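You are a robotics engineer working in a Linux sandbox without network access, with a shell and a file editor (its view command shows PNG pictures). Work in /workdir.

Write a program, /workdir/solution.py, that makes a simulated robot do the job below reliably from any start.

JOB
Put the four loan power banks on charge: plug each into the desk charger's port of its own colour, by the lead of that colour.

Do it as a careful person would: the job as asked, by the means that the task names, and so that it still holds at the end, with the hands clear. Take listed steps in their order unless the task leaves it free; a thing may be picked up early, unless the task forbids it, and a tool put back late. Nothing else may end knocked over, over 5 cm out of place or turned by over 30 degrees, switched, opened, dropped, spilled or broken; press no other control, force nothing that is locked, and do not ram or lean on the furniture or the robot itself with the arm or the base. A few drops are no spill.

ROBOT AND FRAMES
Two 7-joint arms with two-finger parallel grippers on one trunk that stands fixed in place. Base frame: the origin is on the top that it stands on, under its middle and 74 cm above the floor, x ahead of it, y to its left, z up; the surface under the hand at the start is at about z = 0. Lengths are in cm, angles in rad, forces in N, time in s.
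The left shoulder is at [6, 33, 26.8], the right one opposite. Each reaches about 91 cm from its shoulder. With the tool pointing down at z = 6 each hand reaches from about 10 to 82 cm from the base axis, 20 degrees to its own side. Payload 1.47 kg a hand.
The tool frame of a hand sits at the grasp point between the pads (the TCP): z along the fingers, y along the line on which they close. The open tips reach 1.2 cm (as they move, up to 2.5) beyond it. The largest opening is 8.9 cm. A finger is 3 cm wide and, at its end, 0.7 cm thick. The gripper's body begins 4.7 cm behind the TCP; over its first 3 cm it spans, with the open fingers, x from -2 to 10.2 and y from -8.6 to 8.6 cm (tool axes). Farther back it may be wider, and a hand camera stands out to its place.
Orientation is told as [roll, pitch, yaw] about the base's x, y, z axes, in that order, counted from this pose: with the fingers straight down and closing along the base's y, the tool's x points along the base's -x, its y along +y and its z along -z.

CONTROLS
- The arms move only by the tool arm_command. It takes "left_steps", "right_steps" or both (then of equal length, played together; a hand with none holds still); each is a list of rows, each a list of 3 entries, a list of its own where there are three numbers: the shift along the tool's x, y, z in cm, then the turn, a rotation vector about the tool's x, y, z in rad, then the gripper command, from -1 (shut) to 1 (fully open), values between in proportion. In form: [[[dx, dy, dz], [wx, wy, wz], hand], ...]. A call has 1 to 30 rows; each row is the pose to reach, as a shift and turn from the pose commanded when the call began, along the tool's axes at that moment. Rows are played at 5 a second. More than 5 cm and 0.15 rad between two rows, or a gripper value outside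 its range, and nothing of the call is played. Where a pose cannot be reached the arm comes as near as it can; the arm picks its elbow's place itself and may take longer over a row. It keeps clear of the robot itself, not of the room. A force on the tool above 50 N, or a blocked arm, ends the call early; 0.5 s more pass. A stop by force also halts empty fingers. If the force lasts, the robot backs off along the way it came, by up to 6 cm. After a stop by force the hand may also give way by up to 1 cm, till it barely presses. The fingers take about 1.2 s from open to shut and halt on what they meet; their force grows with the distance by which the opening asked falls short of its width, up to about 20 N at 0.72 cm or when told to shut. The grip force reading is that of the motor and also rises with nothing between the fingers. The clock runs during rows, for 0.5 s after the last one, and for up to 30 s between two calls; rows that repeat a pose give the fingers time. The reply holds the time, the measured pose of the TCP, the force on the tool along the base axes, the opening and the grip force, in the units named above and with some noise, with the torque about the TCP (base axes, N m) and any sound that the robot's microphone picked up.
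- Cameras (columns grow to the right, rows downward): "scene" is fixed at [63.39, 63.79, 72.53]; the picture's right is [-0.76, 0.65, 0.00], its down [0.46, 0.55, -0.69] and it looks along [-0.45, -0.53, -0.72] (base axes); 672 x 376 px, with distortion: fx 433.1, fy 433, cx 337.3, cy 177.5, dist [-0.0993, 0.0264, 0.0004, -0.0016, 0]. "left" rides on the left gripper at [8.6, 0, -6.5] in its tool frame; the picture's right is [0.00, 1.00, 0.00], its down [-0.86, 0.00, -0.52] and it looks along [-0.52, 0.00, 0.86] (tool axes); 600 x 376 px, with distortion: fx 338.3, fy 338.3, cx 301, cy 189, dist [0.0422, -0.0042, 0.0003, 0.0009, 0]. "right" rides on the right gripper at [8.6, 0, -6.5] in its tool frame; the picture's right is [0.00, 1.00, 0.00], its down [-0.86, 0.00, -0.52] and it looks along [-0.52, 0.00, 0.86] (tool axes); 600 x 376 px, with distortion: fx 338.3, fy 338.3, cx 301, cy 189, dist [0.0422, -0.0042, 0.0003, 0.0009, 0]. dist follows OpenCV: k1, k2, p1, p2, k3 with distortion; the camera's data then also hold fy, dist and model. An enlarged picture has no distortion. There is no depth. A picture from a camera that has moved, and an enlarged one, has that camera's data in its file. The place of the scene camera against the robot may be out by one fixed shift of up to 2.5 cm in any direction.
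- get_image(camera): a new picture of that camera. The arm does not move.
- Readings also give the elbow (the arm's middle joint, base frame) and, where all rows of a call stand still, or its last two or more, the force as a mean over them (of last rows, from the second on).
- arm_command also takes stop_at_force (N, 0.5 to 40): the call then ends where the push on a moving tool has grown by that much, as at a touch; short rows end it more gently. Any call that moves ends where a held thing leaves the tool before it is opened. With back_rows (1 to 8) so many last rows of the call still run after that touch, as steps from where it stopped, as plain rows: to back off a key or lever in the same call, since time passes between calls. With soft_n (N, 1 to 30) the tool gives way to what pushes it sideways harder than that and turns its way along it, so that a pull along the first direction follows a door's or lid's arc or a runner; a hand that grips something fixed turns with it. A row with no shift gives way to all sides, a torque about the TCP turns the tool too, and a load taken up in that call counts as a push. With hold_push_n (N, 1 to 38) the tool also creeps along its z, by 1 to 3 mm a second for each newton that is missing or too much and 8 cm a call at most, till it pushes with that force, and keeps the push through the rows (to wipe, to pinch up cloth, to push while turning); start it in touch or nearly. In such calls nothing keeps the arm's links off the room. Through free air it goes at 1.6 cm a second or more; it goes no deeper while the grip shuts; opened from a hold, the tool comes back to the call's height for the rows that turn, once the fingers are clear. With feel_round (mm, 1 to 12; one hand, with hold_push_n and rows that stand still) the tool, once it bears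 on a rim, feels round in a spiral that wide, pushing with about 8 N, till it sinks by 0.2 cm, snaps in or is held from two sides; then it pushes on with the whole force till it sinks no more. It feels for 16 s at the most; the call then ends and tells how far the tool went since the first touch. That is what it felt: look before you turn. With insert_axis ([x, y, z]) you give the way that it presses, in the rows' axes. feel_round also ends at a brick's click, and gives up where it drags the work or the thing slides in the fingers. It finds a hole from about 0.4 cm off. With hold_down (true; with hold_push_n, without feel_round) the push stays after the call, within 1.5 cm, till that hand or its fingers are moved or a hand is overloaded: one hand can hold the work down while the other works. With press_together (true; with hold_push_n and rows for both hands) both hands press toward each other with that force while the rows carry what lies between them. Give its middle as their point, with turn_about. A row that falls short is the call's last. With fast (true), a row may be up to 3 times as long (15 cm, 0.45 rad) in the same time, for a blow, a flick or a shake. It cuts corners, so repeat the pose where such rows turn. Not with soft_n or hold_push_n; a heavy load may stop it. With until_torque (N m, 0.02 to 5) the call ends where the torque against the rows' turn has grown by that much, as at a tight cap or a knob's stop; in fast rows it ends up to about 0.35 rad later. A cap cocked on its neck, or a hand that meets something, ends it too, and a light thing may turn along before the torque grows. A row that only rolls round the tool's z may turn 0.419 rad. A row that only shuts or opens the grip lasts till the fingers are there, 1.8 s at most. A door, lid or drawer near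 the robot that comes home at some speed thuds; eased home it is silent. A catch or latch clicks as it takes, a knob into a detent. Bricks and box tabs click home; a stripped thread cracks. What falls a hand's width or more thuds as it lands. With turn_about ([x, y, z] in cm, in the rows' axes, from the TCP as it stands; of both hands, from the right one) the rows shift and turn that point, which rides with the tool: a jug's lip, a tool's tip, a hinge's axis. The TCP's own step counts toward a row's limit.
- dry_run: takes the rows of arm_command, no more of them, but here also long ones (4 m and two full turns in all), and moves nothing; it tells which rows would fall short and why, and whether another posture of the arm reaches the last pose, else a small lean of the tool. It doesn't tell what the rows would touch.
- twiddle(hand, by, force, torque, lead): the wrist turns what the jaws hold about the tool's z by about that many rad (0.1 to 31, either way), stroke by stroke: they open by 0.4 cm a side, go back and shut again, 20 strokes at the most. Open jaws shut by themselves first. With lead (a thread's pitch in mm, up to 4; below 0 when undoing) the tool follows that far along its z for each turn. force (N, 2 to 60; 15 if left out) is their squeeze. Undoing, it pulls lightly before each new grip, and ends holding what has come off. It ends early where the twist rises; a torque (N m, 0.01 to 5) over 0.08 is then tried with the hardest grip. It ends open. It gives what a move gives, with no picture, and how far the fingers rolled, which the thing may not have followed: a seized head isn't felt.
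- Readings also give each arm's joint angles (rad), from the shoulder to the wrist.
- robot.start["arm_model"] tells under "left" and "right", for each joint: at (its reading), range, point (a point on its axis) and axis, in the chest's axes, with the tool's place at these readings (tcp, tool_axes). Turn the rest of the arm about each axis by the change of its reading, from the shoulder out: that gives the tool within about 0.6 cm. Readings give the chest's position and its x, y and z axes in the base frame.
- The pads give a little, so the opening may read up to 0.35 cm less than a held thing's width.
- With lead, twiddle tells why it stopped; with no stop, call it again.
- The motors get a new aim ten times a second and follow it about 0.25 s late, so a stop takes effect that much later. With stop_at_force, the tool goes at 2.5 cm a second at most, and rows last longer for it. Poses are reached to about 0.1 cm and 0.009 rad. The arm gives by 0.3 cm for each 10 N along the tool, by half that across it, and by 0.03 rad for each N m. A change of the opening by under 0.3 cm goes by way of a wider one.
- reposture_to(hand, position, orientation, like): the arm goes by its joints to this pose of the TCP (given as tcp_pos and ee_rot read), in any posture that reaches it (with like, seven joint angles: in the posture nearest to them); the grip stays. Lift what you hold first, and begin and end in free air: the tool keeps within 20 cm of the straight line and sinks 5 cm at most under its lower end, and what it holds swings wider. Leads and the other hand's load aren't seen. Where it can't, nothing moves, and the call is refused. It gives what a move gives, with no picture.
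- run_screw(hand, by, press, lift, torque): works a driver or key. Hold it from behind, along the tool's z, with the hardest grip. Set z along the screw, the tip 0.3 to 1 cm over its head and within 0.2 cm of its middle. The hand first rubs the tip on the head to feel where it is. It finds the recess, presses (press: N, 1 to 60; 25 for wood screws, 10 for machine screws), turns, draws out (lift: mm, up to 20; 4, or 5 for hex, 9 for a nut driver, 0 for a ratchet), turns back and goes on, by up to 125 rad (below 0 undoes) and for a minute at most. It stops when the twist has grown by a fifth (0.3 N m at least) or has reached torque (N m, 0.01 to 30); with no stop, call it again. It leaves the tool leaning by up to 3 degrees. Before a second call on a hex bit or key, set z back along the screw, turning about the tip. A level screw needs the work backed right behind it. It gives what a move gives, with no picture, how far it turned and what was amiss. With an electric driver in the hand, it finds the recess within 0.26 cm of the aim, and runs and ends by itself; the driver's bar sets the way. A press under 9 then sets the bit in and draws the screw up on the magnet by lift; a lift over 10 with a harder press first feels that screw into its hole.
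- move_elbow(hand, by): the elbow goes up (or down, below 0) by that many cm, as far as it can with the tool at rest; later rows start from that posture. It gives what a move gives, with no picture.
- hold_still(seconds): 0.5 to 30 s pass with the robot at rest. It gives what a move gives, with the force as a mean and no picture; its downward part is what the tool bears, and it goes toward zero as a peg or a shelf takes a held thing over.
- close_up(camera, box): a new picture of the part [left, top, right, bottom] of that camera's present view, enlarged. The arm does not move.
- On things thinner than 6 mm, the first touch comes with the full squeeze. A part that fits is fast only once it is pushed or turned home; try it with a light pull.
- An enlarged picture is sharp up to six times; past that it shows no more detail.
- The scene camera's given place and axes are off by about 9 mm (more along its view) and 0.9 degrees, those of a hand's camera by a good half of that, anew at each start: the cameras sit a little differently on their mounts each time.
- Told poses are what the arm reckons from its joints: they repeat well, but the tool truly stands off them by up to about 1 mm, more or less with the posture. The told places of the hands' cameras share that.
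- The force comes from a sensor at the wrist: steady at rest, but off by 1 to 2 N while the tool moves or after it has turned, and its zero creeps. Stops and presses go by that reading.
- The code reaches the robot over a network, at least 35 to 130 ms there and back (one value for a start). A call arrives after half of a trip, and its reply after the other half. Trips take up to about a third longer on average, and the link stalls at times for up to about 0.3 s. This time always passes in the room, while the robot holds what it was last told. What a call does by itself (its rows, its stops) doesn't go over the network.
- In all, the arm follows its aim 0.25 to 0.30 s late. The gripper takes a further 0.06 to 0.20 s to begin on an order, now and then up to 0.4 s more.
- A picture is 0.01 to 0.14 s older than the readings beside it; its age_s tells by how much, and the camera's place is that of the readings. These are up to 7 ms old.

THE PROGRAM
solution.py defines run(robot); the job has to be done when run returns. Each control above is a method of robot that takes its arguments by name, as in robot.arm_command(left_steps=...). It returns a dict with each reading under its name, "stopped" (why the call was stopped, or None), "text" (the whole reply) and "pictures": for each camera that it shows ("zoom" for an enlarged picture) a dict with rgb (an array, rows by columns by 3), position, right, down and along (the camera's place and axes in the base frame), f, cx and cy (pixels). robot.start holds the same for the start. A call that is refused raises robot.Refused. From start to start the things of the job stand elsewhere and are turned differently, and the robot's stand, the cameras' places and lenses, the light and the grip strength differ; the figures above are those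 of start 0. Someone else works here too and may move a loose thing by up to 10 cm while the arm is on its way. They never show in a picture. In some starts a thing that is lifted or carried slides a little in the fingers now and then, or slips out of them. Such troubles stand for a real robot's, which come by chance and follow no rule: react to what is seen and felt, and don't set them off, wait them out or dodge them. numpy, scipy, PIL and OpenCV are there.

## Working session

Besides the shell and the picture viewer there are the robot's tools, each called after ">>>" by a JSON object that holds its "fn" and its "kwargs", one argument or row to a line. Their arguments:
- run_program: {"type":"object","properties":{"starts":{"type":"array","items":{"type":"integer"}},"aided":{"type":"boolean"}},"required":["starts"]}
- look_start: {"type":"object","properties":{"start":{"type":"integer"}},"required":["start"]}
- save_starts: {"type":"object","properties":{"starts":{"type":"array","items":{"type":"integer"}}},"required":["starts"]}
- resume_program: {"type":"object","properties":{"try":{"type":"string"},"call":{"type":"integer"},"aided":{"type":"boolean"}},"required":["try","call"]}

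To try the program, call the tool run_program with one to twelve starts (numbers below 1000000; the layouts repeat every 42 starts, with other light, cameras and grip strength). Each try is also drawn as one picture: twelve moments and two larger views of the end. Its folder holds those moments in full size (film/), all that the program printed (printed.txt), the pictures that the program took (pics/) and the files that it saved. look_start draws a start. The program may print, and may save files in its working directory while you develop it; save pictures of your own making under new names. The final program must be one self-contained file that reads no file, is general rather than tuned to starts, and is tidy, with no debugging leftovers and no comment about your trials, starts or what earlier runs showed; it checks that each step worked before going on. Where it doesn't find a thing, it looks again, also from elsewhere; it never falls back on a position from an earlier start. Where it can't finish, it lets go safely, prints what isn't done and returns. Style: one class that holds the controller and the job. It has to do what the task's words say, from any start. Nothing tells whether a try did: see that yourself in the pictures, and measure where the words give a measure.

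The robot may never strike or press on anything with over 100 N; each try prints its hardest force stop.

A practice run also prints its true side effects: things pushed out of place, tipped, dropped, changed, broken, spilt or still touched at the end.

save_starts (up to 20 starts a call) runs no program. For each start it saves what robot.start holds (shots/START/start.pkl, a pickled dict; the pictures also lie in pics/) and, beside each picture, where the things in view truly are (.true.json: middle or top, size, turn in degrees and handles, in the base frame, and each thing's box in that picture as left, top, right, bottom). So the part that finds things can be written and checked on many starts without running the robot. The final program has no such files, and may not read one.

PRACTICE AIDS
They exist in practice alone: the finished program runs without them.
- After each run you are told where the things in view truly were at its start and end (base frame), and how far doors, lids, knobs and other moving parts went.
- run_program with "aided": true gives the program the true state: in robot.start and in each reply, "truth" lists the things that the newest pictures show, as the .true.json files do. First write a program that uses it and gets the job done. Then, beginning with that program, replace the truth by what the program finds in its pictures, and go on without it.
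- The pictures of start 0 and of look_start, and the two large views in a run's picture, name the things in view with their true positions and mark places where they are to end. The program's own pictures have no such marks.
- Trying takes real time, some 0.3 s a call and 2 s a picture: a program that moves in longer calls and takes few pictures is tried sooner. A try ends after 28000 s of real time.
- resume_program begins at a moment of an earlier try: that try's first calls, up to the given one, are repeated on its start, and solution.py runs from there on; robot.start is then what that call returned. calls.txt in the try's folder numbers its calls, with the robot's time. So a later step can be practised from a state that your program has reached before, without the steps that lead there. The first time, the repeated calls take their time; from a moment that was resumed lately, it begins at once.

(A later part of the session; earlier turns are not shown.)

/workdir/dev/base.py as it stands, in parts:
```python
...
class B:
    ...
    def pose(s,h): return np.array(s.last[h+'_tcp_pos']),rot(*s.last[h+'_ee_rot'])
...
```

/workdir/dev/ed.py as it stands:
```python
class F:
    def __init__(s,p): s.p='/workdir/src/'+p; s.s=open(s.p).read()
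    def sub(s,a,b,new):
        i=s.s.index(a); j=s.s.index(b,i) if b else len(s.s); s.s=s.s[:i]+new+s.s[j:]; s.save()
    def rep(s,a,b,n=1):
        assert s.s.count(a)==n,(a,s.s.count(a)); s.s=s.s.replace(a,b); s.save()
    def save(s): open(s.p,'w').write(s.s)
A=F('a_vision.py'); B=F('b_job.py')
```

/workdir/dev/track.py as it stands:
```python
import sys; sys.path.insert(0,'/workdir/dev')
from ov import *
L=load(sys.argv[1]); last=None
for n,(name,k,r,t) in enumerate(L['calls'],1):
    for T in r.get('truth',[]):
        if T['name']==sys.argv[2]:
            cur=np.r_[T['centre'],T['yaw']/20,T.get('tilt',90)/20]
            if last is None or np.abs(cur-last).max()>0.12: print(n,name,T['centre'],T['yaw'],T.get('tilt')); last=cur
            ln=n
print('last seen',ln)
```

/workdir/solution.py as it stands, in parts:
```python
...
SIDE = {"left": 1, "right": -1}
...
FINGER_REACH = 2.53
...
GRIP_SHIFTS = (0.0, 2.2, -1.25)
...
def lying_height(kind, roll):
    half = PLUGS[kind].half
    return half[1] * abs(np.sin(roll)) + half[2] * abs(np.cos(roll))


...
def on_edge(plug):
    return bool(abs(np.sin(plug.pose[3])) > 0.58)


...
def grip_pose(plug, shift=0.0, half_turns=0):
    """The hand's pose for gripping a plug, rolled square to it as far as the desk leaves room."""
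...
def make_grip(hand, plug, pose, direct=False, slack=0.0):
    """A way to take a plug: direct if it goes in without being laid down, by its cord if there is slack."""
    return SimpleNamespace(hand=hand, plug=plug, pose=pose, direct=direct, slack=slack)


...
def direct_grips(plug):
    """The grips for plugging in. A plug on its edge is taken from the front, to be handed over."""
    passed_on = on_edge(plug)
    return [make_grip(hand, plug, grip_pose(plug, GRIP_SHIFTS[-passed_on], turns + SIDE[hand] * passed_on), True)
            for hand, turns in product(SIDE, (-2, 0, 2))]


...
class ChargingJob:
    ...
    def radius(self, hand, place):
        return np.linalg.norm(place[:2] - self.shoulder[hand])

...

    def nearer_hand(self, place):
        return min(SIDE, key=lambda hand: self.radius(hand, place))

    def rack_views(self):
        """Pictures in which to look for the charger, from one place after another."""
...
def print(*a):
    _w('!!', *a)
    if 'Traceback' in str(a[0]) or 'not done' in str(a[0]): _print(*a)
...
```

```bash
cd /workdir && cat src/a_vision.py
```

```text
"""Put four power banks on charge, each by the lead and charger port of its colour.

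The printed patches of the charger locate the rack and calibrate the hand
cameras. Each plug is then found on the desk, gripped by its sides, measured in
the fingers and pushed into its port until it snaps. Lengths are in cm.
"""
from collections import Counter, defaultdict
from functools import partial
from itertools import combinations, product
from operator import attrgetter, itemgetter
from types import SimpleNamespace

import cv2
import numpy as np
from scipy import ndimage
from scipy.optimize import least_squares
from scipy.spatial import cKDTree
from scipy.spatial.transform import Rotation

SIDE = {"left": 1, "right": -1}
OTHER = {"left": "right", "right": "left"}

# Log ratios (red to green, blue to green) of white, and of each colour against it.
WHITE = (0.02, -0.04)
HUES = {"red": (1.0, -0.13), "yellow": (0.2, -1.45), "green": (-0.76, -0.54), "blue": (-0.56, 0.58)}

# Half sizes of a plug's body, the length of its metal shell, and the half
# sizes of the dark mouth of the port that takes it.
PLUGS = {
    "wide": SimpleNamespace(half=np.array([1.3, 0.8, 0.45]), shell=1.2, mouth=(0.66, 0.28)),
    "small": SimpleNamespace(half=np.array([1.2, 0.65, 0.4]), shell=0.7, mouth=(0.478, 0.18)),
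}
MATE = {"wide": "small", "small": "wide"}
ROUNDING = 0.2
SLEEVE_RADIUS = 0.28
CORD_WIDTH = 0.28
LEAD_SPAN = 30.0        # how far apart a lead's plugs get without a pull on the cord
RIM = 0.08
SKEW = (0.1, 0.055)     # pitch and yaw beyond which a plug sits askew in its port
CORNERS = np.array(list(product((-1, 1), repeat=3)))

# The rack, in a frame at the middle of the charger's row of ports, x inward.
PORT_HEIGHT = 4.2
CHARGER_PORTS = (np.arange(4) - 1.5) * 3.4
BANK_PORTS = (-23.5, -14.5, 14.5, 23.5)
PATCH_HALF_WIDTH = 1.3
TOP_PATCH_X = (0.395, 2.385)
TOP_PATCH_Z = 1.613
FRONT_PATCH_X = 0.04
FRONT_PATCH_TOP = 1.28
RACK_PLAN = ((0.0, 16.0), (-29.4, 29.4))
PAINTED_BOX = ((-0.15, 16.0), (-27.5, 27.5), (-1.35, 1.75))
# Front, half width and top of the charger, the row of banks, the base and the clamps.
RACK_BLOCKS = ((0.0, 7.6, 1.6), (0.0, 27.3, 1.2), (0.5, 29.4, -1.2), (6.0, 28.8, 1.9))

# The hand, in a frame at the TCP: x away from its camera, z up the fingers.
TO_TOOL = np.diag([-1.0, 1.0, -1.0])
CAMERA_PLACE = np.array([-8.6, 0.0, 6.5])
CAMERA_AXIS = np.array([0.517, 0.0, -0.856])
FINGER_REACH = 2.53
FINGER_HALF_WIDTH = 1.6
# Heights above the fingertips, and how thick a finger with its linkage is there.
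FINGER_PROFILE = ((0.0, 1.0, 4.5, 5.3, 5.8, 7.1), (0.75, 1.4, 1.4, 2.15, 2.85, 5.2))
FULL_OPENING = 8.89
GRIP_PLAY = 1.1         # the fingers come down this much wider than a plug
CORD_OPENING = 2.1
PORT_OPENING = 2.5      # as far as the plugs in the next ports let the fingers open
DESK_GRIP = 2.62        # height of the TCP with the fingertips just off the desk
GRIP_DEPTH = 2.2        # a held plug's axis lies this far below the TCP
OVERHANG = 0.45         # and its body juts out of the fingers by this much
# Grips, as shifts along a plug: the one for plugging in, then by its nose and by its rear.
GRIP_SHIFTS = (0.0, 2.2, -1.25)
PAD_GIVE = 0.1          # by which a held plug gives way when its tip meets something
HANDOVER_GAP = 0.3      # between the fingers of two hands that hold one plug

REACH = (19.0, 68.0)    # of an upright hand at desk level, from its shoulder
ELBOW_HELP = 0.5        # rad by which the elbow may extend the wrist's range
ARM_GIVE = 0.07         # cm of extra travel for each newton that a push is to reach
SWING_HEIGHT = 16.0
HOVER_HEIGHT = 11.0
CARRY_HEIGHT = 8.8
HANDOVER_PLACE = (-11.5, 7.3)       # x and z in the rack's frame
TOWING_LANE = -23.5     # x in the rack's frame
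CORD_ZONE = 10.0        # a plugged-in cord hangs above the desk this far out from its port
STANDOFF = 2.3          # from plug tip to port while the grip is measured
LOOKOUTS = ((-6, 20), (-13, 7), (1, 33), (1, 7))    # in the rack's frame, to a hand's own side
ATTEMPTS = 10           # at one lead in a row
PATIENCE = 3            # of them may fail
ROUNDS = 4
# Sideways and upward offsets at which a port is tried, in turn.
PROBES = ((0, 0.07), (0, 0.07), (0, 0.3), (0, -0.15), (0.13, 0.1), (-0.13, 0.1))


def turn(angles):
    """Rotation matrix of [roll, pitch, yaw]."""
    return Rotation.from_euler("xyz", angles).as_matrix()


def placed(pose, points):
    """Points given in the frame of a pose [x, y, z, roll, pitch, yaw], in the base frame."""
    return np.asarray(points, float) @ turn(pose[3:]).T + pose[:3]


def within(pose, points):
    """Points given in the base frame, in the frame of a pose."""
    return (np.asarray(points, float) - pose[:3]) @ turn(pose[3:])


def wrapped(angle):
    return (angle + np.pi) % (2 * np.pi) - np.pi


def unit(vectors):
    return vectors / np.linalg.norm(vectors, axis=-1, keepdims=True)


# ---------------------------------------------------------------- cameras

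def make_view(picture, mount, white):
    """A picture with its camera model, corrected for mount error and colour cast."""
    left, _, right = np.linalg.svd([picture["right"], picture["down"], picture["along"]])
    rgb = np.asarray(picture["rgb"], np.float32)
    view = SimpleNamespace(
        rgb=rgb, size=np.array(rgb.shape[1::-1]),
        chroma=chroma(cv2.GaussianBlur(rgb, (0, 0), 0.8)) - np.float32(white),
        told_origin=np.array(picture["position"], float), told_axes=left @ right,
        focal=np.array([picture["f"], picture.get("fy", picture["f"])], float),
        centre=np.array([picture["cx"], picture["cy"]], float),
        dist=np.array(picture.get("dist", np.zeros(5)), float))
    return remount(view, mount)


def remount(view, mount):
    """Apply a mount error: a shift and a rotation vector in the camera's axes."""
    view.origin = view.told_origin + mount[:3] @ view.told_axes
    view.axes = Rotation.from_rotvec(mount[3:]).as_matrix() @ view.told_axes
    return view


def project(view, points):
    seen = (np.asarray(points, float) - view.origin) @ view.axes.T
    depth = np.maximum(seen[..., 2], 0.5)
    x, y = seen[..., 0] / depth, seen[..., 1] / depth
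    k1, k2, p1, p2, k3 = view.dist
    r = np.minimum(x * x + y * y, 2.0)
    gain = 1 + r * (k1 + r * (k2 + r * k3))
    bent = np.stack([x * gain + 2 * p1 * x * y + p2 * (r + 2 * x * x),
                     y * gain + 2 * p2 * x * y + p1 * (r + 2 * y * y)], -1)
    return bent * view.focal + view.centre


def on_level(view, pixels, height):
    """Where the rays through the pixels meet a level plane."""
    (fx, fy), (cx, cy) = view.focal, view.centre
    matrix = np.array([[fx, 0, cx], [0, fy, cy], [0, 0, 1]])
    flat = cv2.undistortPoints(np.array(pixels, float).reshape(-1, 1, 2), matrix, view.dist)[:, 0]
    rays = np.c_[flat, np.ones(len(flat))] @ view.axes
    return view.origin + rays * ((height - view.origin[2]) / np.minimum(rays[:, 2:], -0.05))


def scale_at(view, point):
    """Pixels per cm at a point."""
    return view.focal[0] / max((point - view.origin) @ view.axes[2], 1.0)


def in_picture(view, pixels, margin=2):
    return ((pixels > margin) & (pixels < view.size - 1 - margin)).all(-1)


def sample(image, pixels):
    pixels = np.asarray(pixels, np.float32)
    grid = pixels.reshape(len(pixels), -1, 2)
    values = cv2.remap(image, grid, None, cv2.INTER_LINEAR, borderMode=cv2.BORDER_REPLICATE)
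    return values.reshape(pixels.shape[:-1] + image.shape[2:])


def chroma(rgb):
    logs = np.log(rgb + 8)
    return logs[..., ::2] - logs[..., 1:2]


def tint(view, colour):
    """Per pixel, about 1 on the colour and 0 or less on anything else."""
    a, b = HUES[colour]
    u, v = view.chroma[..., 0], view.chroma[..., 1]
    return (u * a + v * b - np.abs(u * b - v * a)) / (a * a + b * b)


def colour_mask(view, colour, level=0.38):
    return (tint(view, colour) > level).astype(np.uint8)


def colour_at(view, points):
    """The colour that the picture shows at these points, or None."""
    pixels = project(view, points)
    if not in_picture(view, pixels).all():
        return None
    strength = {colour: np.median(sample(tint(view, colour), pixels)) for colour in HUES}
    best = max(strength, key=strength.get)
    return best if strength[best] > 0.25 else None


def blank_out(mask, view, points):
    """Clear the part of a mask that the convex hull of some points covers."""
    pixels = project(view, points[(points - view.origin) @ view.axes[2] > 1])
    if len(pixels):
        cv2.fillConvexPoly(mask, cv2.convexHull(np.round(pixels).astype(np.int32)), 0)


# ---------------------------------------------------------------- the rack

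def top_patches():
    return np.array([(np.mean(TOP_PATCH_X), y, TOP_PATCH_Z) for y in CHARGER_PORTS])


def solid_patches(view, colour):
    """The level place and the pixel of each spot of a colour that is shaped like a top patch."""
    _, labels, stats, centres = cv2.connectedComponentsWithStats(colour_mask(view, colour))
    for index in np.flatnonzero(stats[1:, 4] >= 20) + 1:
        rows, columns = np.nonzero(labels == index)
        hull = cv2.convexHull(np.c_[columns, rows])[:, 0]
        outline = on_level(view, hull, PORT_HEIGHT + TOP_PATCH_Z)
        middle, sides, _ = cv2.minAreaRect(outline[:, :2].astype(np.float32))
        solid = stats[index, 4] > 0.95 * cv2.contourArea(hull)
        if solid and 1.5 < min(sides) < 2.7 and 2.0 < max(sides) < 3.3:
            yield np.array(middle), centres[index]


def find_charger(view):
    """Rough rack pose and port colours, or None. Cords may lie over two of the four patches."""
    spots = sorted((place for colour in HUES for place, _ in solid_patches(view, colour)),
                   key=lambda place: place[1])
    for first, second in sorted(combinations(spots, 2), key=lambda pair: pair[0][1] - pair[1][1]):
        across = second - first
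        for start, end in combinations(top_patches(), 2):
            if abs(np.linalg.norm(across) - np.linalg.norm(end - start)) < 0.5:
                pose = np.array([0, 0, PORT_HEIGHT, 0, 0, np.arctan2(-across[0], across[1])])
                pose[:2] = (first + second - placed(pose, start + end)[:2]) / 2
                colours = [colour_at(view, placed(pose, patch + CORNERS * [0.6, 0.8, 0]))
                           for patch in top_patches()]
                if set(colours) == set(HUES):
                    return pose, colours
    return None


def patch_centres(view, rack, colours):
    """Pairs of a top patch's middle (rack frame) and its pixel."""
    return [(patch, pixel) for colour, patch in zip(colours, top_patches())
            for place, pixel in solid_patches(view, colour)
            if np.linalg.norm(place - placed(rack, patch)[:2]) < 2]


def charger_edges():
    """Points on the borders of the charger's patches and the borders' directions."""
    near, far = TOP_PATCH_X
    lines = []
    for y in CHARGER_PORTS:
        sides = (y - PATCH_HALF_WIDTH, y + PATCH_HALF_WIDTH)
        for x, z in ((near, TOP_PATCH_Z), (far, TOP_PATCH_Z), (FRONT_PATCH_X, FRONT_PATCH_TOP)):
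            lines.append([(x, side, z) for side in sides])
        for side in sides:
            lines.append([(near, side, TOP_PATCH_Z), (far, side, TOP_PATCH_Z)])
            lines.append([(FRONT_PATCH_X, side, -0.8), (FRONT_PATCH_X, side, FRONT_PATCH_TOP)])
    start, end = np.array(lines).transpose(1, 0, 2)
    shares = np.linspace(0.15, 0.85, 5)
    points = np.concatenate([start + share * (end - start) for share in shares])
    return points, np.tile(unit(end - start), (len(shares), 1))


def find_edges(view, points, directions, reach):
    """The strongest edge across each model edge: pixels, normals and which are valid."""
    pixels = project(view, points)
    along = unit(project(view, points + 0.01 * directions) - pixels)
    normals = along[:, ::-1] * [1, -1]
    offsets = np.arange(-reach - 2, reach + 2.01, 0.25)
    scan = pixels[:, None] + offsets[:, None] * normals[:, None]
    profile = np.mean([sample(view.rgb, scan + k * along[:, None]) for k in (-1, 0, 1)], axis=0)
    slope = np.linalg.norm(ndimage.gaussian_filter1d(profile, 3, axis=1, order=1), axis=2)
    peak = slope[:, 8:-8].argmax(1) + 8
    before, top, after = (slope[np.arange(len(peak)), peak + k] for k in (-1, 0, 1))
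    fine = 0.5 * (before - after) / np.minimum(before - 2 * top + after, -1e-6)
    shift = offsets[peak] + 0.25 * np.clip(fine, -1, 1)
    valid = (top > 1.5) & (top >= before) & (top >= after) & in_picture(view, pixels, reach + 3)
    return pixels + shift[:, None] * normals, normals, valid


def fit_charger(views, rack, colours):
    """Mount error of a camera and pose of the rack from several views, or None."""
    def pose_of(x):
        return np.r_[x[6:9], 0, 0, x[9]]

    def priors(x):
        return np.r_[x[:3] / 1.0, x[3:6] / 0.02, (x[8] - PORT_HEIGHT) / 0.1]

    def centre_errors(x):
        return np.concatenate([project(remount(view, x[:6]), placed(pose_of(x), patch)) - pixel
                               for view, patch, pixel in centres] + [priors(x)])

    def edge_points(x, index):
        return placed(pose_of(x), points) + x[10 + 3 * index:13 + 3 * index]

    def edge_errors(x):
        errors = []
        for index, (view, (pixels, normals, valid)) in enumerate(zip(views, found)):
            offsets = project(remount(view, x[:6]), edge_points(x, index)) - pixels
            errors.append((offsets * normals).sum(1)[valid])
        return np.concatenate(errors + [0.3 * priors(x), x[10:] / 0.07])

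    centres = [(view, *pair) for view in views for pair in patch_centres(view, rack, colours)]
    if len(centres) < 9:
        return None
    x = least_squares(centre_errors, np.r_[np.zeros(6), rack[:3], rack[5]], loss="soft_l1", f_scale=2).x
    # Each view gets a small shift of its own, for the arm's error in that posture.
    x = np.r_[x, np.zeros(3 * len(views))]
    points, directions = charger_edges()
    for reach in (4, 2):
        found = [find_edges(remount(view, x[:6]), edge_points(x, index),
                            directions @ turn(pose_of(x)[3:]).T, reach)
                 for index, view in enumerate(views)]
        fit = least_squares(edge_errors, x, loss="soft_l1", f_scale=0.4, x_scale="jac", max_nfev=20)
        x = fit.x
    if np.median(np.abs(fit.fun)) > 0.35 or len(fit.fun) < 0.6 * len(points) * len(views):
        return None
    return x[:6], pose_of(x)


def find_port(view, port, kind, reach):
    """Refine a port's pose within its face by the grey rim round its mouth, or None."""
    cell = 0.01
    mouth = np.array(PLUGS[kind].mouth)

    def grid(margin):
        counts = np.round((mouth + margin) / cell).astype(int)
        return np.meshgrid(*(np.arange(-n, n + 1) * cell for n in counts), indexing="ij")

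    y, z = grid(2.5 * RIM)
    outside = np.maximum(np.abs(y) - mouth[0], np.abs(z) - mouth[1])
    template = cv2.GaussianBlur(np.float32((outside > 0) & (outside <= RIM)), (0, 0), 1.5)
    y, z = grid(2.5 * RIM + reach)
    face = sample(view.rgb, project(view, placed(port, np.stack([0 * y, y, z], -1))))
    grey = cv2.GaussianBlur(face, (0, 0), 1.0).min(2)
    ridges = cv2.morphologyEx(grey, cv2.MORPH_TOPHAT, np.ones((17, 17), np.uint8))
    match = cv2.matchTemplate(np.sqrt(ridges + 2), template, cv2.TM_CCOEFF_NORMED)
    best = np.array(np.unravel_index(match.argmax(), match.shape))
    shift = (best - (np.array(match.shape) - 1) / 2) * cell
    note("port match", match.max(), shift)  #DBG
    if match.max() < 0.4 or np.abs(shift).max() > reach - cell:
        return None
    return np.r_[placed(port, [0, *shift]), port[3:]]


# ---------------------------------------------------------------- plugs

def distance_field(mask):
    """Pixels to the border of a mask, negative inside."""
    inside = cv2.distanceTransform(mask, cv2.DIST_L2, 5)
    outside = cv2.distanceTransform(1 - mask, cv2.DIST_L2, 5)
    field = np.clip(np.where(mask > 0, 0.5 - inside, outside - 0.5), -500, 500)
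    return cv2.GaussianBlur(field.astype(np.float32), (0, 0), 1.0)


def plug_outline(view, pose, kind):
    """Points (plug frame) on the outline that a plug's body and sleeve show to a camera."""
    half = PLUGS[kind].half
    eye = within(pose, view.origin)
    core = CORNERS * (half - ROUNDING)
    ring = core[cv2.convexHull(np.float32(project(view, placed(pose, core))), returnPoints=False)[:, 0]]
    edges = np.roll(ring, -1, 0) - ring
    normals = unit(np.cross(ring - eye, edges))
    normals *= np.sign((normals * ring).sum(1))[:, None]
    body = [ring + ROUNDING * unit(normals + np.roll(normals, 1, 0))]
    for corner, edge, normal in zip(ring, edges, normals):
        count = int(np.linalg.norm(np.cross(edge, unit(eye))) / 0.25) + 1
        body.append(corner + np.outer((np.arange(count) + 0.5) / count, edge) + ROUNDING * normal)
    body = np.concatenate(body)

    axis = np.outer(-half[0] - np.arange(0, 1.3, 0.15), [1, 0, 0])
    miss = np.linalg.norm(np.cross(unit(body - eye)[:, None], axis - eye), axis=2).min(1)
    flank = SLEEVE_RADIUS * unit(np.cross([1, 0, 0], eye))
    sleeve = np.concatenate([axis[1:7] + flank, axis[1:7] - flank])
    beyond_body = ((sleeve[:, None] - ring) * normals).sum(2).max(1) > ROUNDING + 0.1
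    return np.concatenate([body[miss > SLEEVE_RADIUS + 0.12], sleeve[beyond_body]])


def outline_errors(view, field, pose, outline):
    """How far, in cm, each outline point lies from the border of the plug's colour."""
    pixels = project(view, placed(pose, outline))
    errors = ndimage.map_coordinates(field, pixels.T[::-1], float, order=1, mode="nearest")
    return errors / scale_at(view, pose[:3])


def fit_outline(sights, kind, pose_of, start, spread):
    """Fit the parameters of pose_of to (view, field) pairs; gives them and the mean misfit.

    spread tells how far each parameter is expected to lie from its start.
    """
    def misfits(x):
        pose = pose_of(x)
        return np.concatenate([outline_errors(view, field, pose, outline)
                               for (view, field), outline in zip(sights, outlines)])

    def errors(x):
        scaled = misfits(x) / tolerance
        return np.r_[np.sign(scaled) * np.sqrt(np.log1p(scaled ** 2)), (x - start) / spread]

    x = start = np.array(start, float)
    for tolerance in (0.1, 0.03):
        outlines = [plug_outline(view, pose_of(x), kind) for view, _ in sights]
        x = least_squares(errors, x, max_nfev=25, ftol=1e-3).x
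    return x, np.minimum(np.abs(misfits(x)), 0.15).mean()


def lying_height(kind, roll):
    half = PLUGS[kind].half
    return half[1] * abs(np.sin(roll)) + half[2] * abs(np.cos(roll))


def desk_map(view, mask, low, high, cell, height):
    """A mask as seen from straight above, and the place of each of its cells."""
    x, y = np.meshgrid(*(np.arange(a, b, cell) for a, b in zip(low, high)), indexing="ij")
    places = np.stack([x, y, np.full_like(x, height)], -1)
    pixels = project(view, places)
    return ((sample(np.float32(mask), pixels) > 0.5) & in_picture(view, pixels)).astype(np.uint8), places


def thick_spots(top, places, cell):
    """Places where a lead is thicker than its cord, the thickest first."""
    depth = cv2.GaussianBlur(cv2.distanceTransform(top, cv2.DIST_L2, 5) * cell, (0, 0), 0.35 / cell)
    spots = []
    while depth.max() > 0.15 and len(spots) < 6:
        spot = places[np.unravel_index(depth.argmax(), depth.shape)]
        depth[np.linalg.norm(places - spot, axis=2) < 1.8] = 0
        spots.append(spot)
    return spots


def recognise_plug(view, mask, spot, kinds):
    """Misfit, kind and pose of the lying plug that best explains the colour round a spot."""
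    cell = 0.08
    top, places = desk_map(view, mask, spot[:2] - 3.6, spot[:2] + 3.6, cell, 0.5)
    count = int(2.6 / cell)
    x, y = np.mgrid[-count:count + 1, -count:count + 1] * cell
    matches = []
    for yaw in np.arange(-np.pi, np.pi, np.pi / 18):
        ahead, aside = x * np.cos(yaw) + y * np.sin(yaw), np.abs(y * np.cos(yaw) - x * np.sin(yaw))
        shape = (np.abs(ahead) < 1.25) & (aside < 0.7) | (ahead < 0) & (aside < SLEEVE_RADIUS)
        template = np.where(shape, 1, -0.6) * ((ahead > -2.4) & (ahead < 2.0) & (aside < 1.2))
        match = cv2.matchTemplate(np.float32(top), np.float32(template), cv2.TM_CCORR)
        row, column = np.unravel_index(match.argmax(), match.shape)
        matches.append((match.max(), *places[row + count, column + count, :2], yaw))
    best = max(matches)
    rival = max(match for match in matches if abs(wrapped(match[3] - best[3])) > 0.8)

    sights = [(view, distance_field(mask))]
    fits = []
    for match, kind, roll in product((best, rival), kinds, (0, np.pi / 2)):
        def pose_of(x):
            return np.array([x[0], x[1], lying_height(kind, roll), roll, 0, x[2]])
        x, misfit = fit_outline(sights, kind, pose_of, match[1:], np.ones(3))
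        fits.append((misfit, kind, pose_of(x)))
    note("recognise", [(p[1][0], int(p[2][3]), round(float(p[0]), 3)) for p in fits])  #DBG
    # A plug seldom stands on its edge, so that has to fit clearly better.
    return min(fits, key=lambda fit: fit[0] + 0.01 * fit[2][3])


def measure_plug(sights, plug, kind):
    """Full pose and misfit of a plug, taken to be of a kind, from (view, field) pairs.

    Its cord may have rolled it, and may hold it anywhere on the line along which it was first seen.
    """
    fit = partial(fit_outline, sights, kind, np.array)
    upward = np.r_[(plug.eye - plug.pose[:3]) / plug.eye[2], 0, 0, 0]
    pose, _ = min((fit(plug.pose + rise * upward, [1, 1, 0.5, 0.03 + 0.1 * rise, 0.06 + 0.2 * rise, 1])
                   for rise in (0, 0.8, 1.8, 3.0)), key=itemgetter(1))
    fits = [fit(np.r_[pose[:3], roll, pose[4:]], [1, 1, 0.5, 0.08, 0.06, 1])
            for roll in np.arange(-1, 3) * np.pi / 4]
    note("rolls", [(round(float(m), 3), round(float(p[3]), 2)) for p, m in fits])  #DBG
    return min(fits, key=itemgetter(1))


def fit_hold(view, hand_pose, colour, kind, expected, felt=False):
    """Place (hand frame) and pitch of a held plug from its front and rear edges, or None.

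    One camera cannot tell how far away the plug is: that is kept as expected or,
    if the plug's forward place was felt, follows from it.
    """
    cell = 0.01
    half = PLUGS[kind].half
    eye = within(hand_pose, view.origin)
    ray = unit((expected[:3] - eye) * [1, 0, 1])
    across = np.cross(ray, [0, 1, 0])
    forward, sideways = np.arange(-2.2, 2.2, cell), np.arange(-1.3, 1.3, cell)
    plane = expected[:3] * [1, 0, 1] + forward[:, None, None] * across + sideways[:, None] * [0, 1, 0]
    image = np.clip(sample(tint(view, colour), project(view, placed(hand_pose, plane))), 0, 1)

    def borders(places, rising, falling, least, most):
        rise, fall = (np.convolve(profile, np.repeat([1, 0, -1], [6, 1, 6]) / 6, "valid")
                      for profile in (rising, -falling))
        places = places[6:-6]
        span = places - places[:, None]
        strength = np.outer(rise.clip(0), fall.clip(0)) * ((span > least) & (span < most))
        return places[list(np.unravel_index(strength.argmax(), strength.shape))], strength.max()

    body = image[np.abs(forward) < 0.6].mean(0)
    aside = np.abs(sideways - borders(sideways, body, body, 1.85 * half[1], 2.25 * half[1])[0].mean())
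    shoulders = image[:, np.abs(aside - half[1] + 0.17) < 0.04].mean(1)
    spine = image[:, aside < 0.35].mean(1)
    # Colour that sets in again farther ahead belongs to the rack.
    spine[np.cumsum((forward > 0.3) & (spine < 0.1)) > 0] = 0
    shoulders, spine = ndimage.grey_closing([shoulders, spine], (1, 25))    # bridges highlights
    ends, strength = borders(forward, shoulders, spine, half[0], 2.2 * half[0])
    sleeve = image[np.abs(forward - ends[0] + 0.15) < 0.1].mean(0)
    flanks, _ = borders(sideways, sleeve, sleeve, 1.4 * SLEEVE_RADIUS, 2.6 * SLEEVE_RADIUS)
    # The fingers centre the plug, so a sideways offset is believed only in part.
    middle = 0.65 * np.clip(flanks.mean(), -0.2, 0.2)
    note("edges", ends, middle, strength)  #DBG
    if strength < 0.08:
        return None

    def hold_of(x):
        place = expected[:3] + x[0] * (np.array([0, 0, 1]) if felt else across)
        return np.array([place[0], middle, place[2], x[1]])

    def errors(x):
        corner = turn([0, x[1], 0]) @ ((half - ROUNDING) * [1, 0, 1]) + ROUNDING * across
        sight = hold_of(x)[:3] + [-corner, corner] - eye
        return sight @ across / (sight @ ray) * ((expected[:3] - eye) @ ray) - ends

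    return hold_of(least_squares(errors, np.zeros(2)).x)


def bare_shell(view, port, colour, kind):
    """How much of a plug's shell shows in front of its port; infinite if the port is empty."""
    half = PLUGS[kind].half
    out = np.arange(0.15, 2 * half[0] - 0.15, 0.05)
    pixels = project(view, placed(port, [[(-x, y, half[2]) for y in (-0.15, 0, 0.15)] for x in out]))
    shows = {name: np.median(sample(tint(view, name), pixels), axis=1) > 0.25 for name in HUES}
    covered = np.any(list(shows.values()), axis=0)
    if not shows[colour].any() or covered[out > PLUGS[kind].shell].mean() < 0.7:
        return np.inf
    return np.max(out[~covered & (out < PLUGS[kind].shell)], initial=0)
```

```bash
cd /workdir && ls runs 2>/dev/null | tail -12; ls -d */ ; cat dev/nt.sh; cat dev/ovs.py; python3 dev/track.py 25.128 "small yellow plug" | tail -60
```

```text
024_start91
024_start92
024_start93
024_start95
025_start118
025_start128
025_start131
025_start136
025_start141
025_start148
025_start159
025_start165
dev/
pics/
runs/
shots/
src/
src_016/
src_017/
src_021/
src_023/
src_024/
start0/
v/
#!/bin/bash
# nt.sh run.start [pattern]
r=$(printf %03d ${1%%.*}); s=${1##*.}
grep -E "${2:-!!|grip |seated|slide|lay down|STOP|HEARD|unreach|check .* [0-9inf.]*[1-9f]}" /workdir/runs/${r}_start$s/notes.txt | cut -c1-${3:-150}
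"""ovs.py out cols scale run:a-b ... : overview pictures, cropped"""
import sys; sys.path.insert(0,'/workdir/dev')
from ov import *
ims=[];names=[]
for a in sys.argv[3:]:
    run,r=a.split(':'); lo,hi=map(int,r.split('-')); L=load(run)
    for n in range(lo,min(hi,len(L['calls']))+1):
        if L['calls'][n-1][0]=='get_image': ims.append(pic(L,n)[:300]); names.append(f'{run}:{n}')
mont(ims,int(sys.argv[1]),'/workdir/v/t.png',float(sys.argv[2]),names); print(names)
303 arm_command [27.5, 6.3, 1.3] -63.0 44
436 arm_command [27.2, 7.1, 1.3] -25.0 45
598 arm_command [27.2, 7.1, 1.3] -32.0 44
599 arm_command [27.1, 6.9, 1.5] -33.0 26
600 arm_command [27.5, 7.3, 1.5] -1.0 26
685 arm_command [27.8, 7.2, 1.7] -13.0 32
686 arm_command [26.7, 7.4, 1.5] 21.0 32
687 arm_command [26.9, 6.9, 0.8] 8.0 64
688 arm_command [26.8, 7.0, 0.5] 17.0 86
689 arm_command [26.4, 6.6, 0.7] 17.0 84
690 arm_command [27.1, 7.9, 1.3] 40.0 42
702 arm_command [27.1, 7.9, 1.3] 35.0 43
703 arm_command [27.2, 7.8, 1.2] 24.0 42
704 arm_command [25.6, 6.8, 1.3] 48.0 56
708 arm_command [26.4, 6.4, 1.5] 75.0 36
781 arm_command [26.5, 6.6, 1.4] 71.0 41
788 arm_command [27.2, 7.3, 1.5] 68.0 29
789 arm_command [27.6, 7.2, 1.5] 46.0 26
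790 arm_command [27.1, 6.9, 1.3] 42.0 44
792 arm_command [26.9, 6.8, 1.2] 41.0 49
793 arm_command [26.9, 6.7, 1.5] 58.0 32
821 arm_command [27.0, 7.1, 1.2] 54.0 50
822 arm_command [27.2, 7.3, 1.1] 52.0 56
826 arm_command [27.2, 7.2, 1.4] 53.0 38
886 arm_command [25.8, 7.4, 0.7] 51.0 71
887 arm_command [25.7, 7.3, 0.5] 53.0 93
889 arm_command [26.2, 6.6, 0.4] 50.0 90
890 arm_command [26.1, 6.8, 0.4] 50.0 90
893 arm_command [26.4, 6.5, 0.4] 48.0 89
894 arm_command [26.2, 6.9, 0.4] 48.0 90
895 arm_command [26.6, 7.3, 1.2] 50.0 48
913 arm_command [26.6, 7.4, 1.1] 49.0 53
914 arm_command [26.8, 7.5, 0.8] 47.0 66
915 arm_command [26.8, 7.5, 0.8] 46.0 63
917 arm_command [27.1, 7.8, 1.1] 48.0 51
943 arm_command [28.1, 5.7, 2.4] 57.0 13
944 arm_command [27.5, 2.3, 1.9] 57.0 21
945 arm_command [28.4, 4.7, 1.3] 58.0 49
946 arm_command [28.4, 4.9, 1.2] 48.0 57
947 arm_command [28.4, 6.7, 1.5] 52.0 33
948 arm_command [28.3, 6.9, 1.6] 55.0 18
974 arm_command [28.4, 6.9, 1.6] 53.0 21
975 arm_command [28.4, 6.9, 1.6] 51.0 29
976 arm_command [30.9, 0.2, 11.3] -15.0 51
979 arm_command [30.9, 0.0, 11.1] -15.0 52
985 arm_command [15.5, -4.5, 6.6] 5.0 25
986 arm_command [15.4, -4.6, 1.6] 4.0 25
988 arm_command [15.6, -5.3, 0.9] 119.0 72
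989 arm_command [16.2, -4.5, 0.7] 119.0 67
990 reposture_to [16.3, -4.3, 0.7] 115.0 67
1037 arm_command [16.4, -4.5, 0.4] 118.0 90
1040 arm_command [17.1, -4.0, 0.4] 111.0 90
1062 arm_command [38.6, 14.5, 4.4] 90.0 92
1064 arm_command [38.6, 14.5, 6.7] 90.0 92
1065 arm_command [30.7, 23.5, 6.7] 90.0 92
1066 arm_command [30.7, 23.6, 1.7] 90.0 92
1067 arm_command [30.8, 23.5, 0.8] 90.0 92
1068 arm_command [30.7, 23.3, 0.6] 71.0 81
1069 arm_command [32.1, 20.7, 1.1] -12.0 107
last seen 1117
```

```bash
cd /workdir && ls runs/025_start128; cat runs/025_start128/printed.txt | tail -30; python3 dev/ovs.py 4 0.8 25.128:670-1120
```

```text
calls.txt
film
film.png
log.pkl
notes.txt
pics
printed.txt
solution.py
not done: the small yellow plug is not in its port
seated 7 real 2309 cpu 48
['25.128:674', '25.128:677', '25.128:693', '25.128:696', '25.128:699', '25.128:711', '25.128:716', '25.128:733', '25.128:758', '25.128:775', '25.128:779', '25.128:796', '25.128:799', '25.128:816', '25.128:820', '25.128:860', '25.128:877', '25.128:881', '25.128:885', '25.128:898', '25.128:920', '25.128:936', '25.128:939', '25.128:952', '25.128:957', '25.128:980', '25.128:1013', '25.128:1017', '25.128:1033', '25.128:1036', '25.128:1043', '25.128:1072', '25.128:1075', '25.128:1078', '25.128:1081', '25.128:1084', '25.128:1087', '25.128:1090', '25.128:1093', '25.128:1096']
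```

View /workdir/v/t.png

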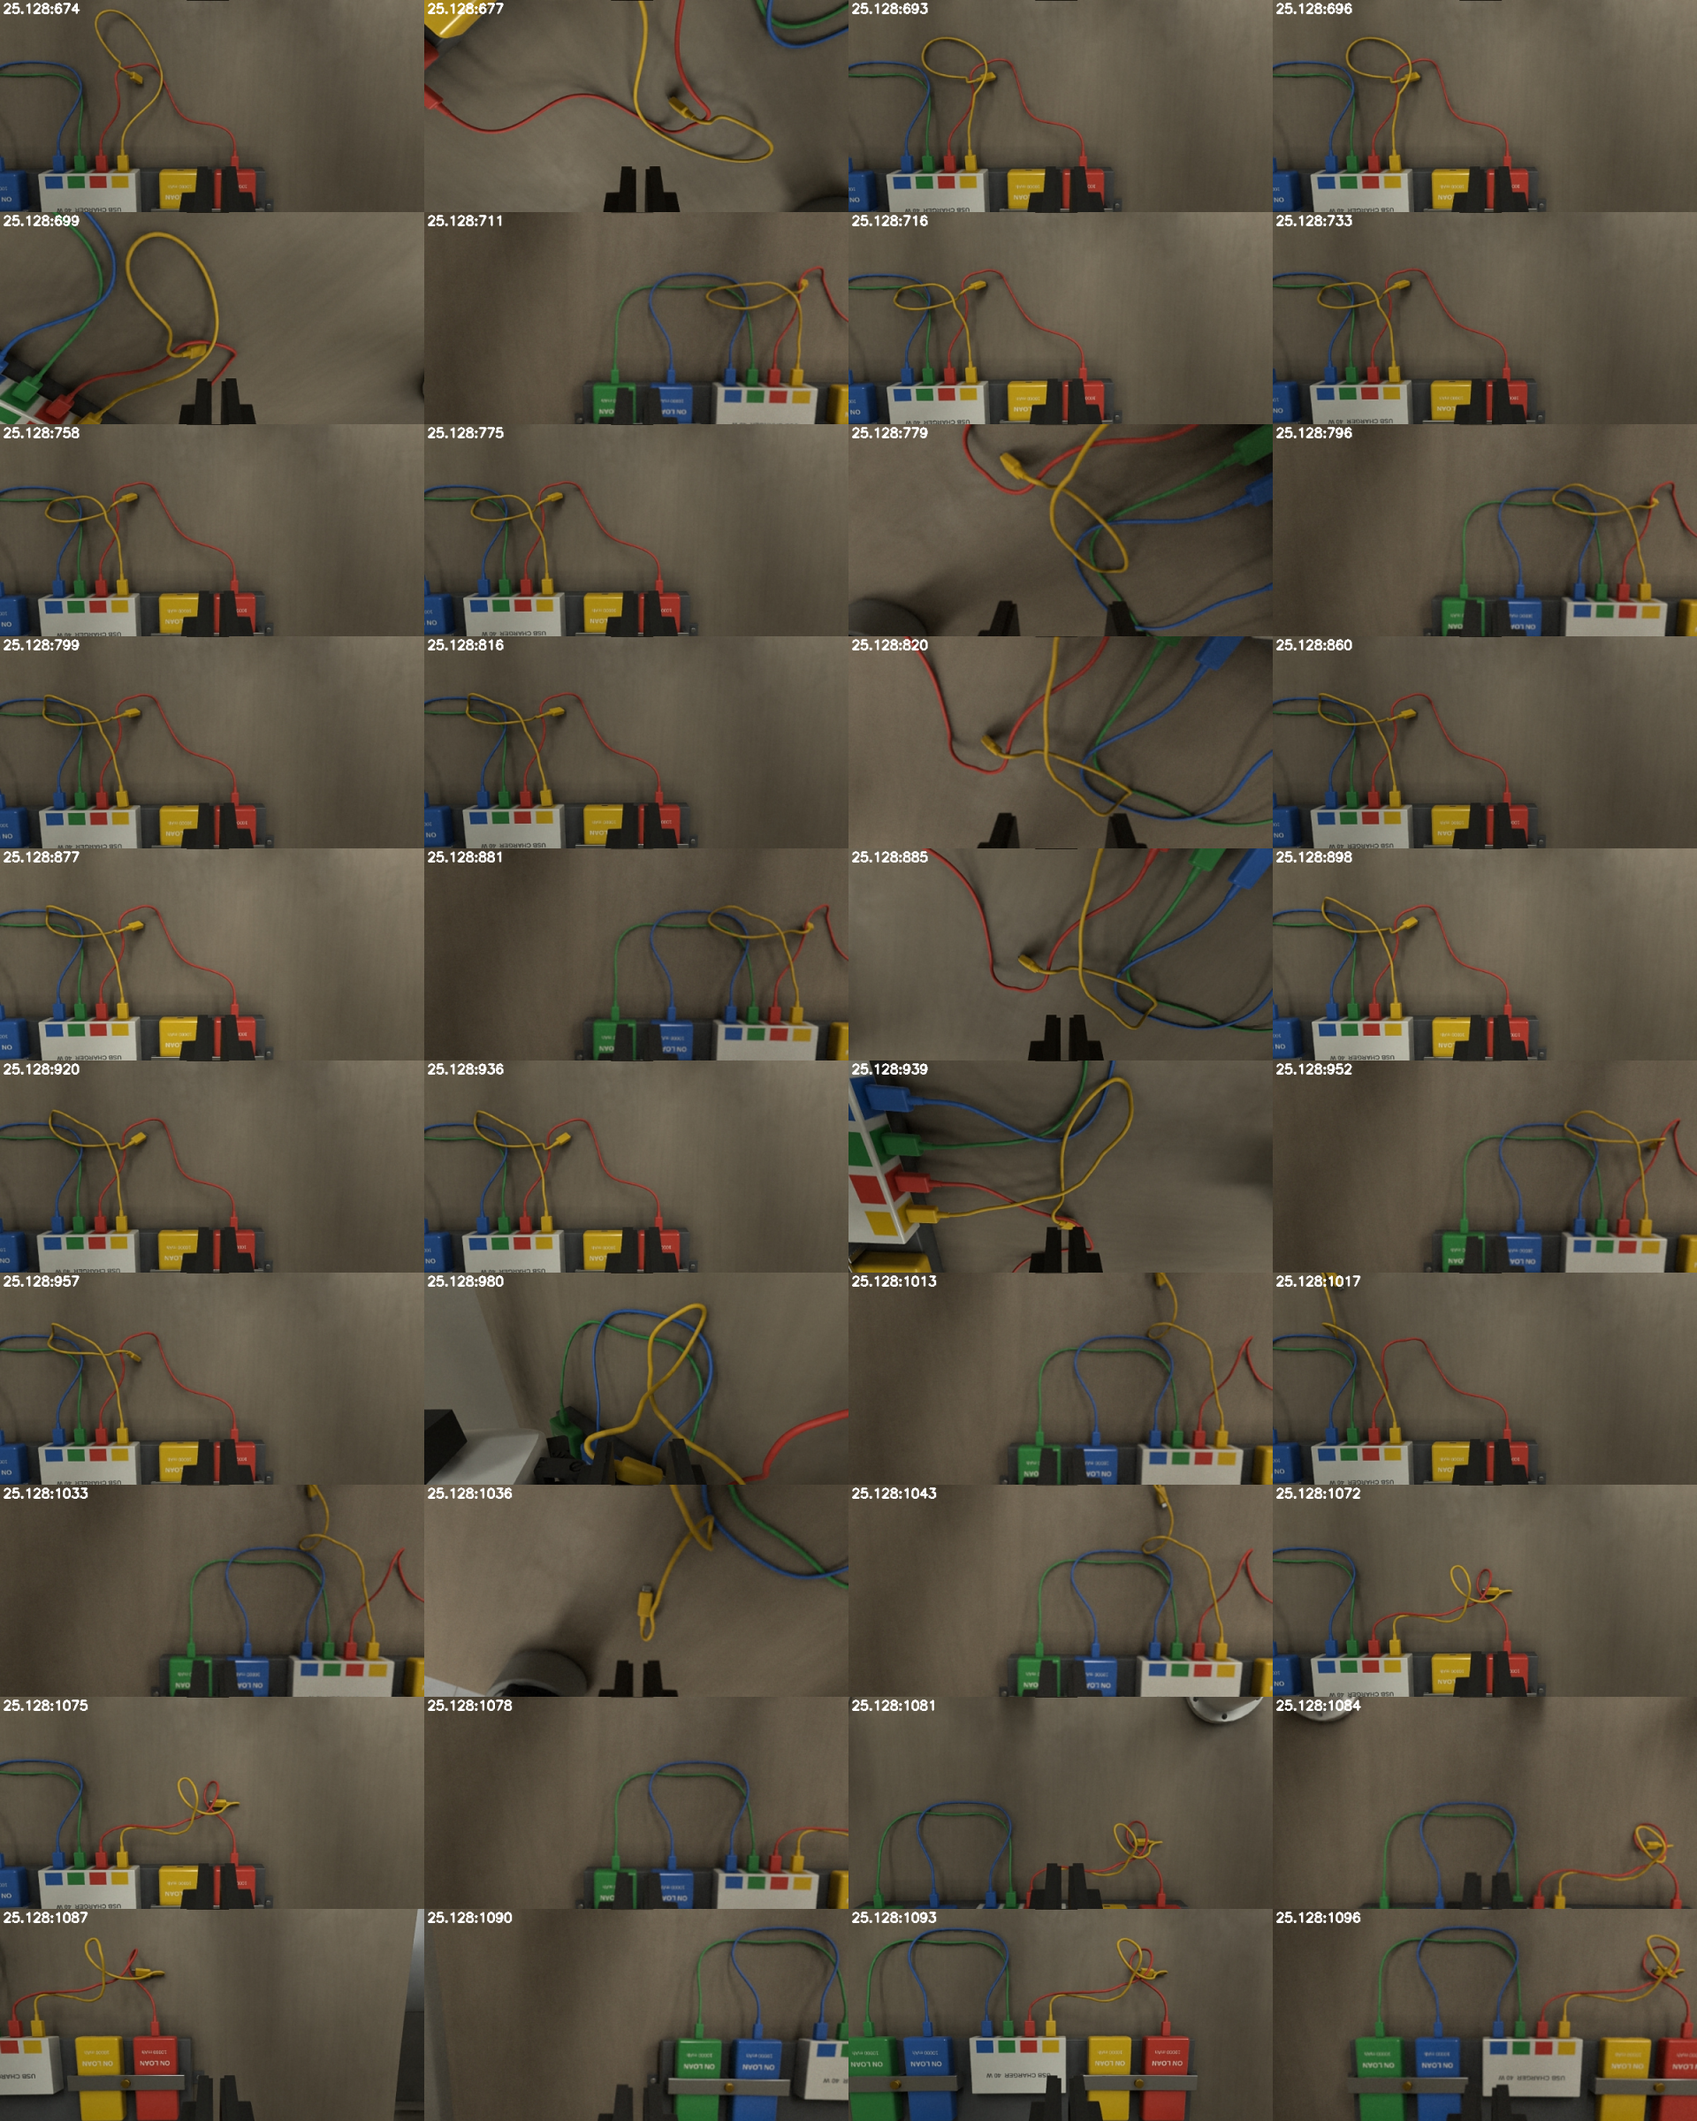

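```bash
cd /workdir && cat dev/build.sh; dev/build.sh final; awk 'length>112 {print FILENAME": "FNR": "length": "$0}' solution.py; awk '{ if (length>100) n++ } END {print n, NR}' solution.py; python3 -m pyflakes solution.py 2>&1 | head; python3 -m pycodestyle --version 2>&1 | head -1
```

```text
#!/bin/bash
cd /workdir
if [ "$1" = final ]; then cat src/a_vision.py src/b_job.py | grep -v '#DBG' > solution.py
else cat src/a_vision.py src/b_job.py dev/dbg.py $1 > solution.py; fi
python3 -c "import ast;ast.parse(open('solution.py').read())"
solution.py: 637: 113:     return [make_grip(hand, plug, grip_pose(plug, GRIP_SHIFTS[-passed_on], turns + SIDE[hand] * passed_on), True)
solution.py: 1280: 114:         top = np.r_[plug.pose[:2], plug.pose[2] + lying_height(plug.kind, plug.pose[3]) + FINGER_REACH, 0, 0, yaw]
solution.py: 1358: 117:         if abs(hold[3]) > 0.35 or hold[2] < -FINGER_REACH - 0.2 or not 0.1 + 1.8 * max(0, -hold[3]) < overhang < 1.6:
59 1537
python3.13: No module named pyflakes
python3.13: No module named pycodestyle
```

```bash
cd /workdir && cp -r src src_025 && cat > /tmp/e.py <<'EOF'
from ed import *
B.rep('''    passed_on = on_edge(plug)
    return [make_grip(hand, plug, grip_pose(plug, GRIP_SHIFTS[-passed_on], turns + SIDE[hand] * passed_on), True)
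''','''    passed_on = on_edge(plug)
    shift = GRIP_SHIFTS[-1 if passed_on else 0]
    return [make_grip(hand, plug, grip_pose(plug, shift, turns + SIDE[hand] * passed_on), direct=True)
''')
B.rep('''        top = np.r_[plug.pose[:2], plug.pose[2] + lying_height(plug.kind, plug.pose[3]) + FINGER_REACH, 0, 0, yaw]
''','''        height = plug.pose[2] + lying_height(plug.kind, plug.pose[3]) + FINGER_REACH
        top = np.r_[plug.pose[:2], height, 0, 0, yaw]
''')
B.rep('''        if abs(hold[3]) > 0.35 or hold[2] < -FINGER_REACH - 0.2 or not 0.1 + 1.8 * max(0, -hold[3]) < overhang < 1.6:
''','''        juts_out = 0.1 + 1.8 * max(0, -hold[3]) < overhang < 1.6
        if not juts_out or abs(hold[3]) > 0.35 or hold[2] < -FINGER_REACH - 0.2:
''')
EOF
PYTHONPATH=dev python3 /tmp/e.py && dev/build.sh final && cat > dev/lint.py <<'EOF'
import ast,sys,collections
src=open('/workdir/solution.py').read(); t=ast.parse(src)
loads=collections.Counter(n.id for n in ast.walk(t) if isinstance(n,ast.Name) and isinstance(n.ctx,ast.Load))
attrs=collections.Counter(n.attr for n in ast.walk(t) if isinstance(n,ast.Attribute) and isinstance(n.ctx,ast.Load))
import builtins
top=set()
for n in t.body:
    if isinstance(n,(ast.Import,ast.ImportFrom)):
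        for a in n.names: top.add((a.asname or a.name))
    elif isinstance(n,ast.Assign):
        for x in n.targets: top.add(x.id)
    elif isinstance(n,(ast.FunctionDef,ast.ClassDef)): top.add(n.name)
print('unused top',[n for n in top if not loads[n]])
for c in t.body:
    if isinstance(c,ast.ClassDef):
        print('unused methods',[f.name for f in c.body if isinstance(f,ast.FunctionDef) and not attrs[f.name]])
        st={n.attr for n in ast.walk(c) if isinstance(n,ast.Attribute) and isinstance(n.ctx,ast.Store) and isinstance(n.value,ast.Name) and n.value.id=='self'}
        print('unused attrs',[a for a in st if not attrs[a]])
        ms={f.name for f in c.body if isinstance(f,ast.FunctionDef)}
        print('unknown self',{n.attr for n in ast.walk(c) if isinstance(n,ast.Attribute) and isinstance(n.value,ast.Name) and n.value.id=='self'}-st-ms)
fs=[f for f in t.body if isinstance(f,ast.FunctionDef)]+[f for c in t.body if isinstance(c,ast.ClassDef) for f in c.body if isinstance(f,ast.FunctionDef)]
for f in fs:
    st={n.id for n in ast.walk(f) if isinstance(n,ast.Name) and isinstance(n.ctx,ast.Store)}|{a.arg for a in ast.walk(f) if isinstance(a,ast.arg)}|{g.name for g in ast.walk(f) if isinstance(g,ast.FunctionDef) and g is not f}
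    ld={n.id for n in ast.walk(f) if isinstance(n,ast.Name) and isinstance(n.ctx,ast.Load)}
    un=st-ld-{'_','self'}
    if un: print(f.name,'unused',un)
    unk=ld-st-top-set(dir(builtins))
    if unk: print(f.name,'undefined',unk)
print('long',[(i+1,len(l)) for i,l in enumerate(src.splitlines()) if len(l)>112])
EOF
python3 dev/lint.py; grep -n -i -E "note\(|dbg|truth|open\(|start [0-9]" solution.py; md5sum solution.py
```

```text
unused top ['run']
unused methods ['__init__', 'nearer_hand']
unused attrs []
unknown self set()
recover undefined {'reason'}
managed undefined {'reason'}
long []
aa748adcd81e92105c69d58d30697f64  solution.py
```

```bash
cd /workdir && grep -n nearer_hand -r dev/*.py | head; cat > /tmp/e.py <<'EOF'
from ed import *
B.rep('''    def nearer_hand(self, place):
        return min(SIDE, key=lambda hand: self.radius(hand, place))

''','')
EOF
PYTHONPATH=dev python3 /tmp/e.py && dev/build.sh final && python3 dev/lint.py && md5sum solution.py && cp solution.py dev/final_026.py
```

```text
unused top ['run']
unused methods ['__init__']
unused attrs []
unknown self set()
recover undefined {'reason'}
managed undefined {'reason'}
long []
033decaf7e7246b8c693b8d3717563a8  solution.py
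```

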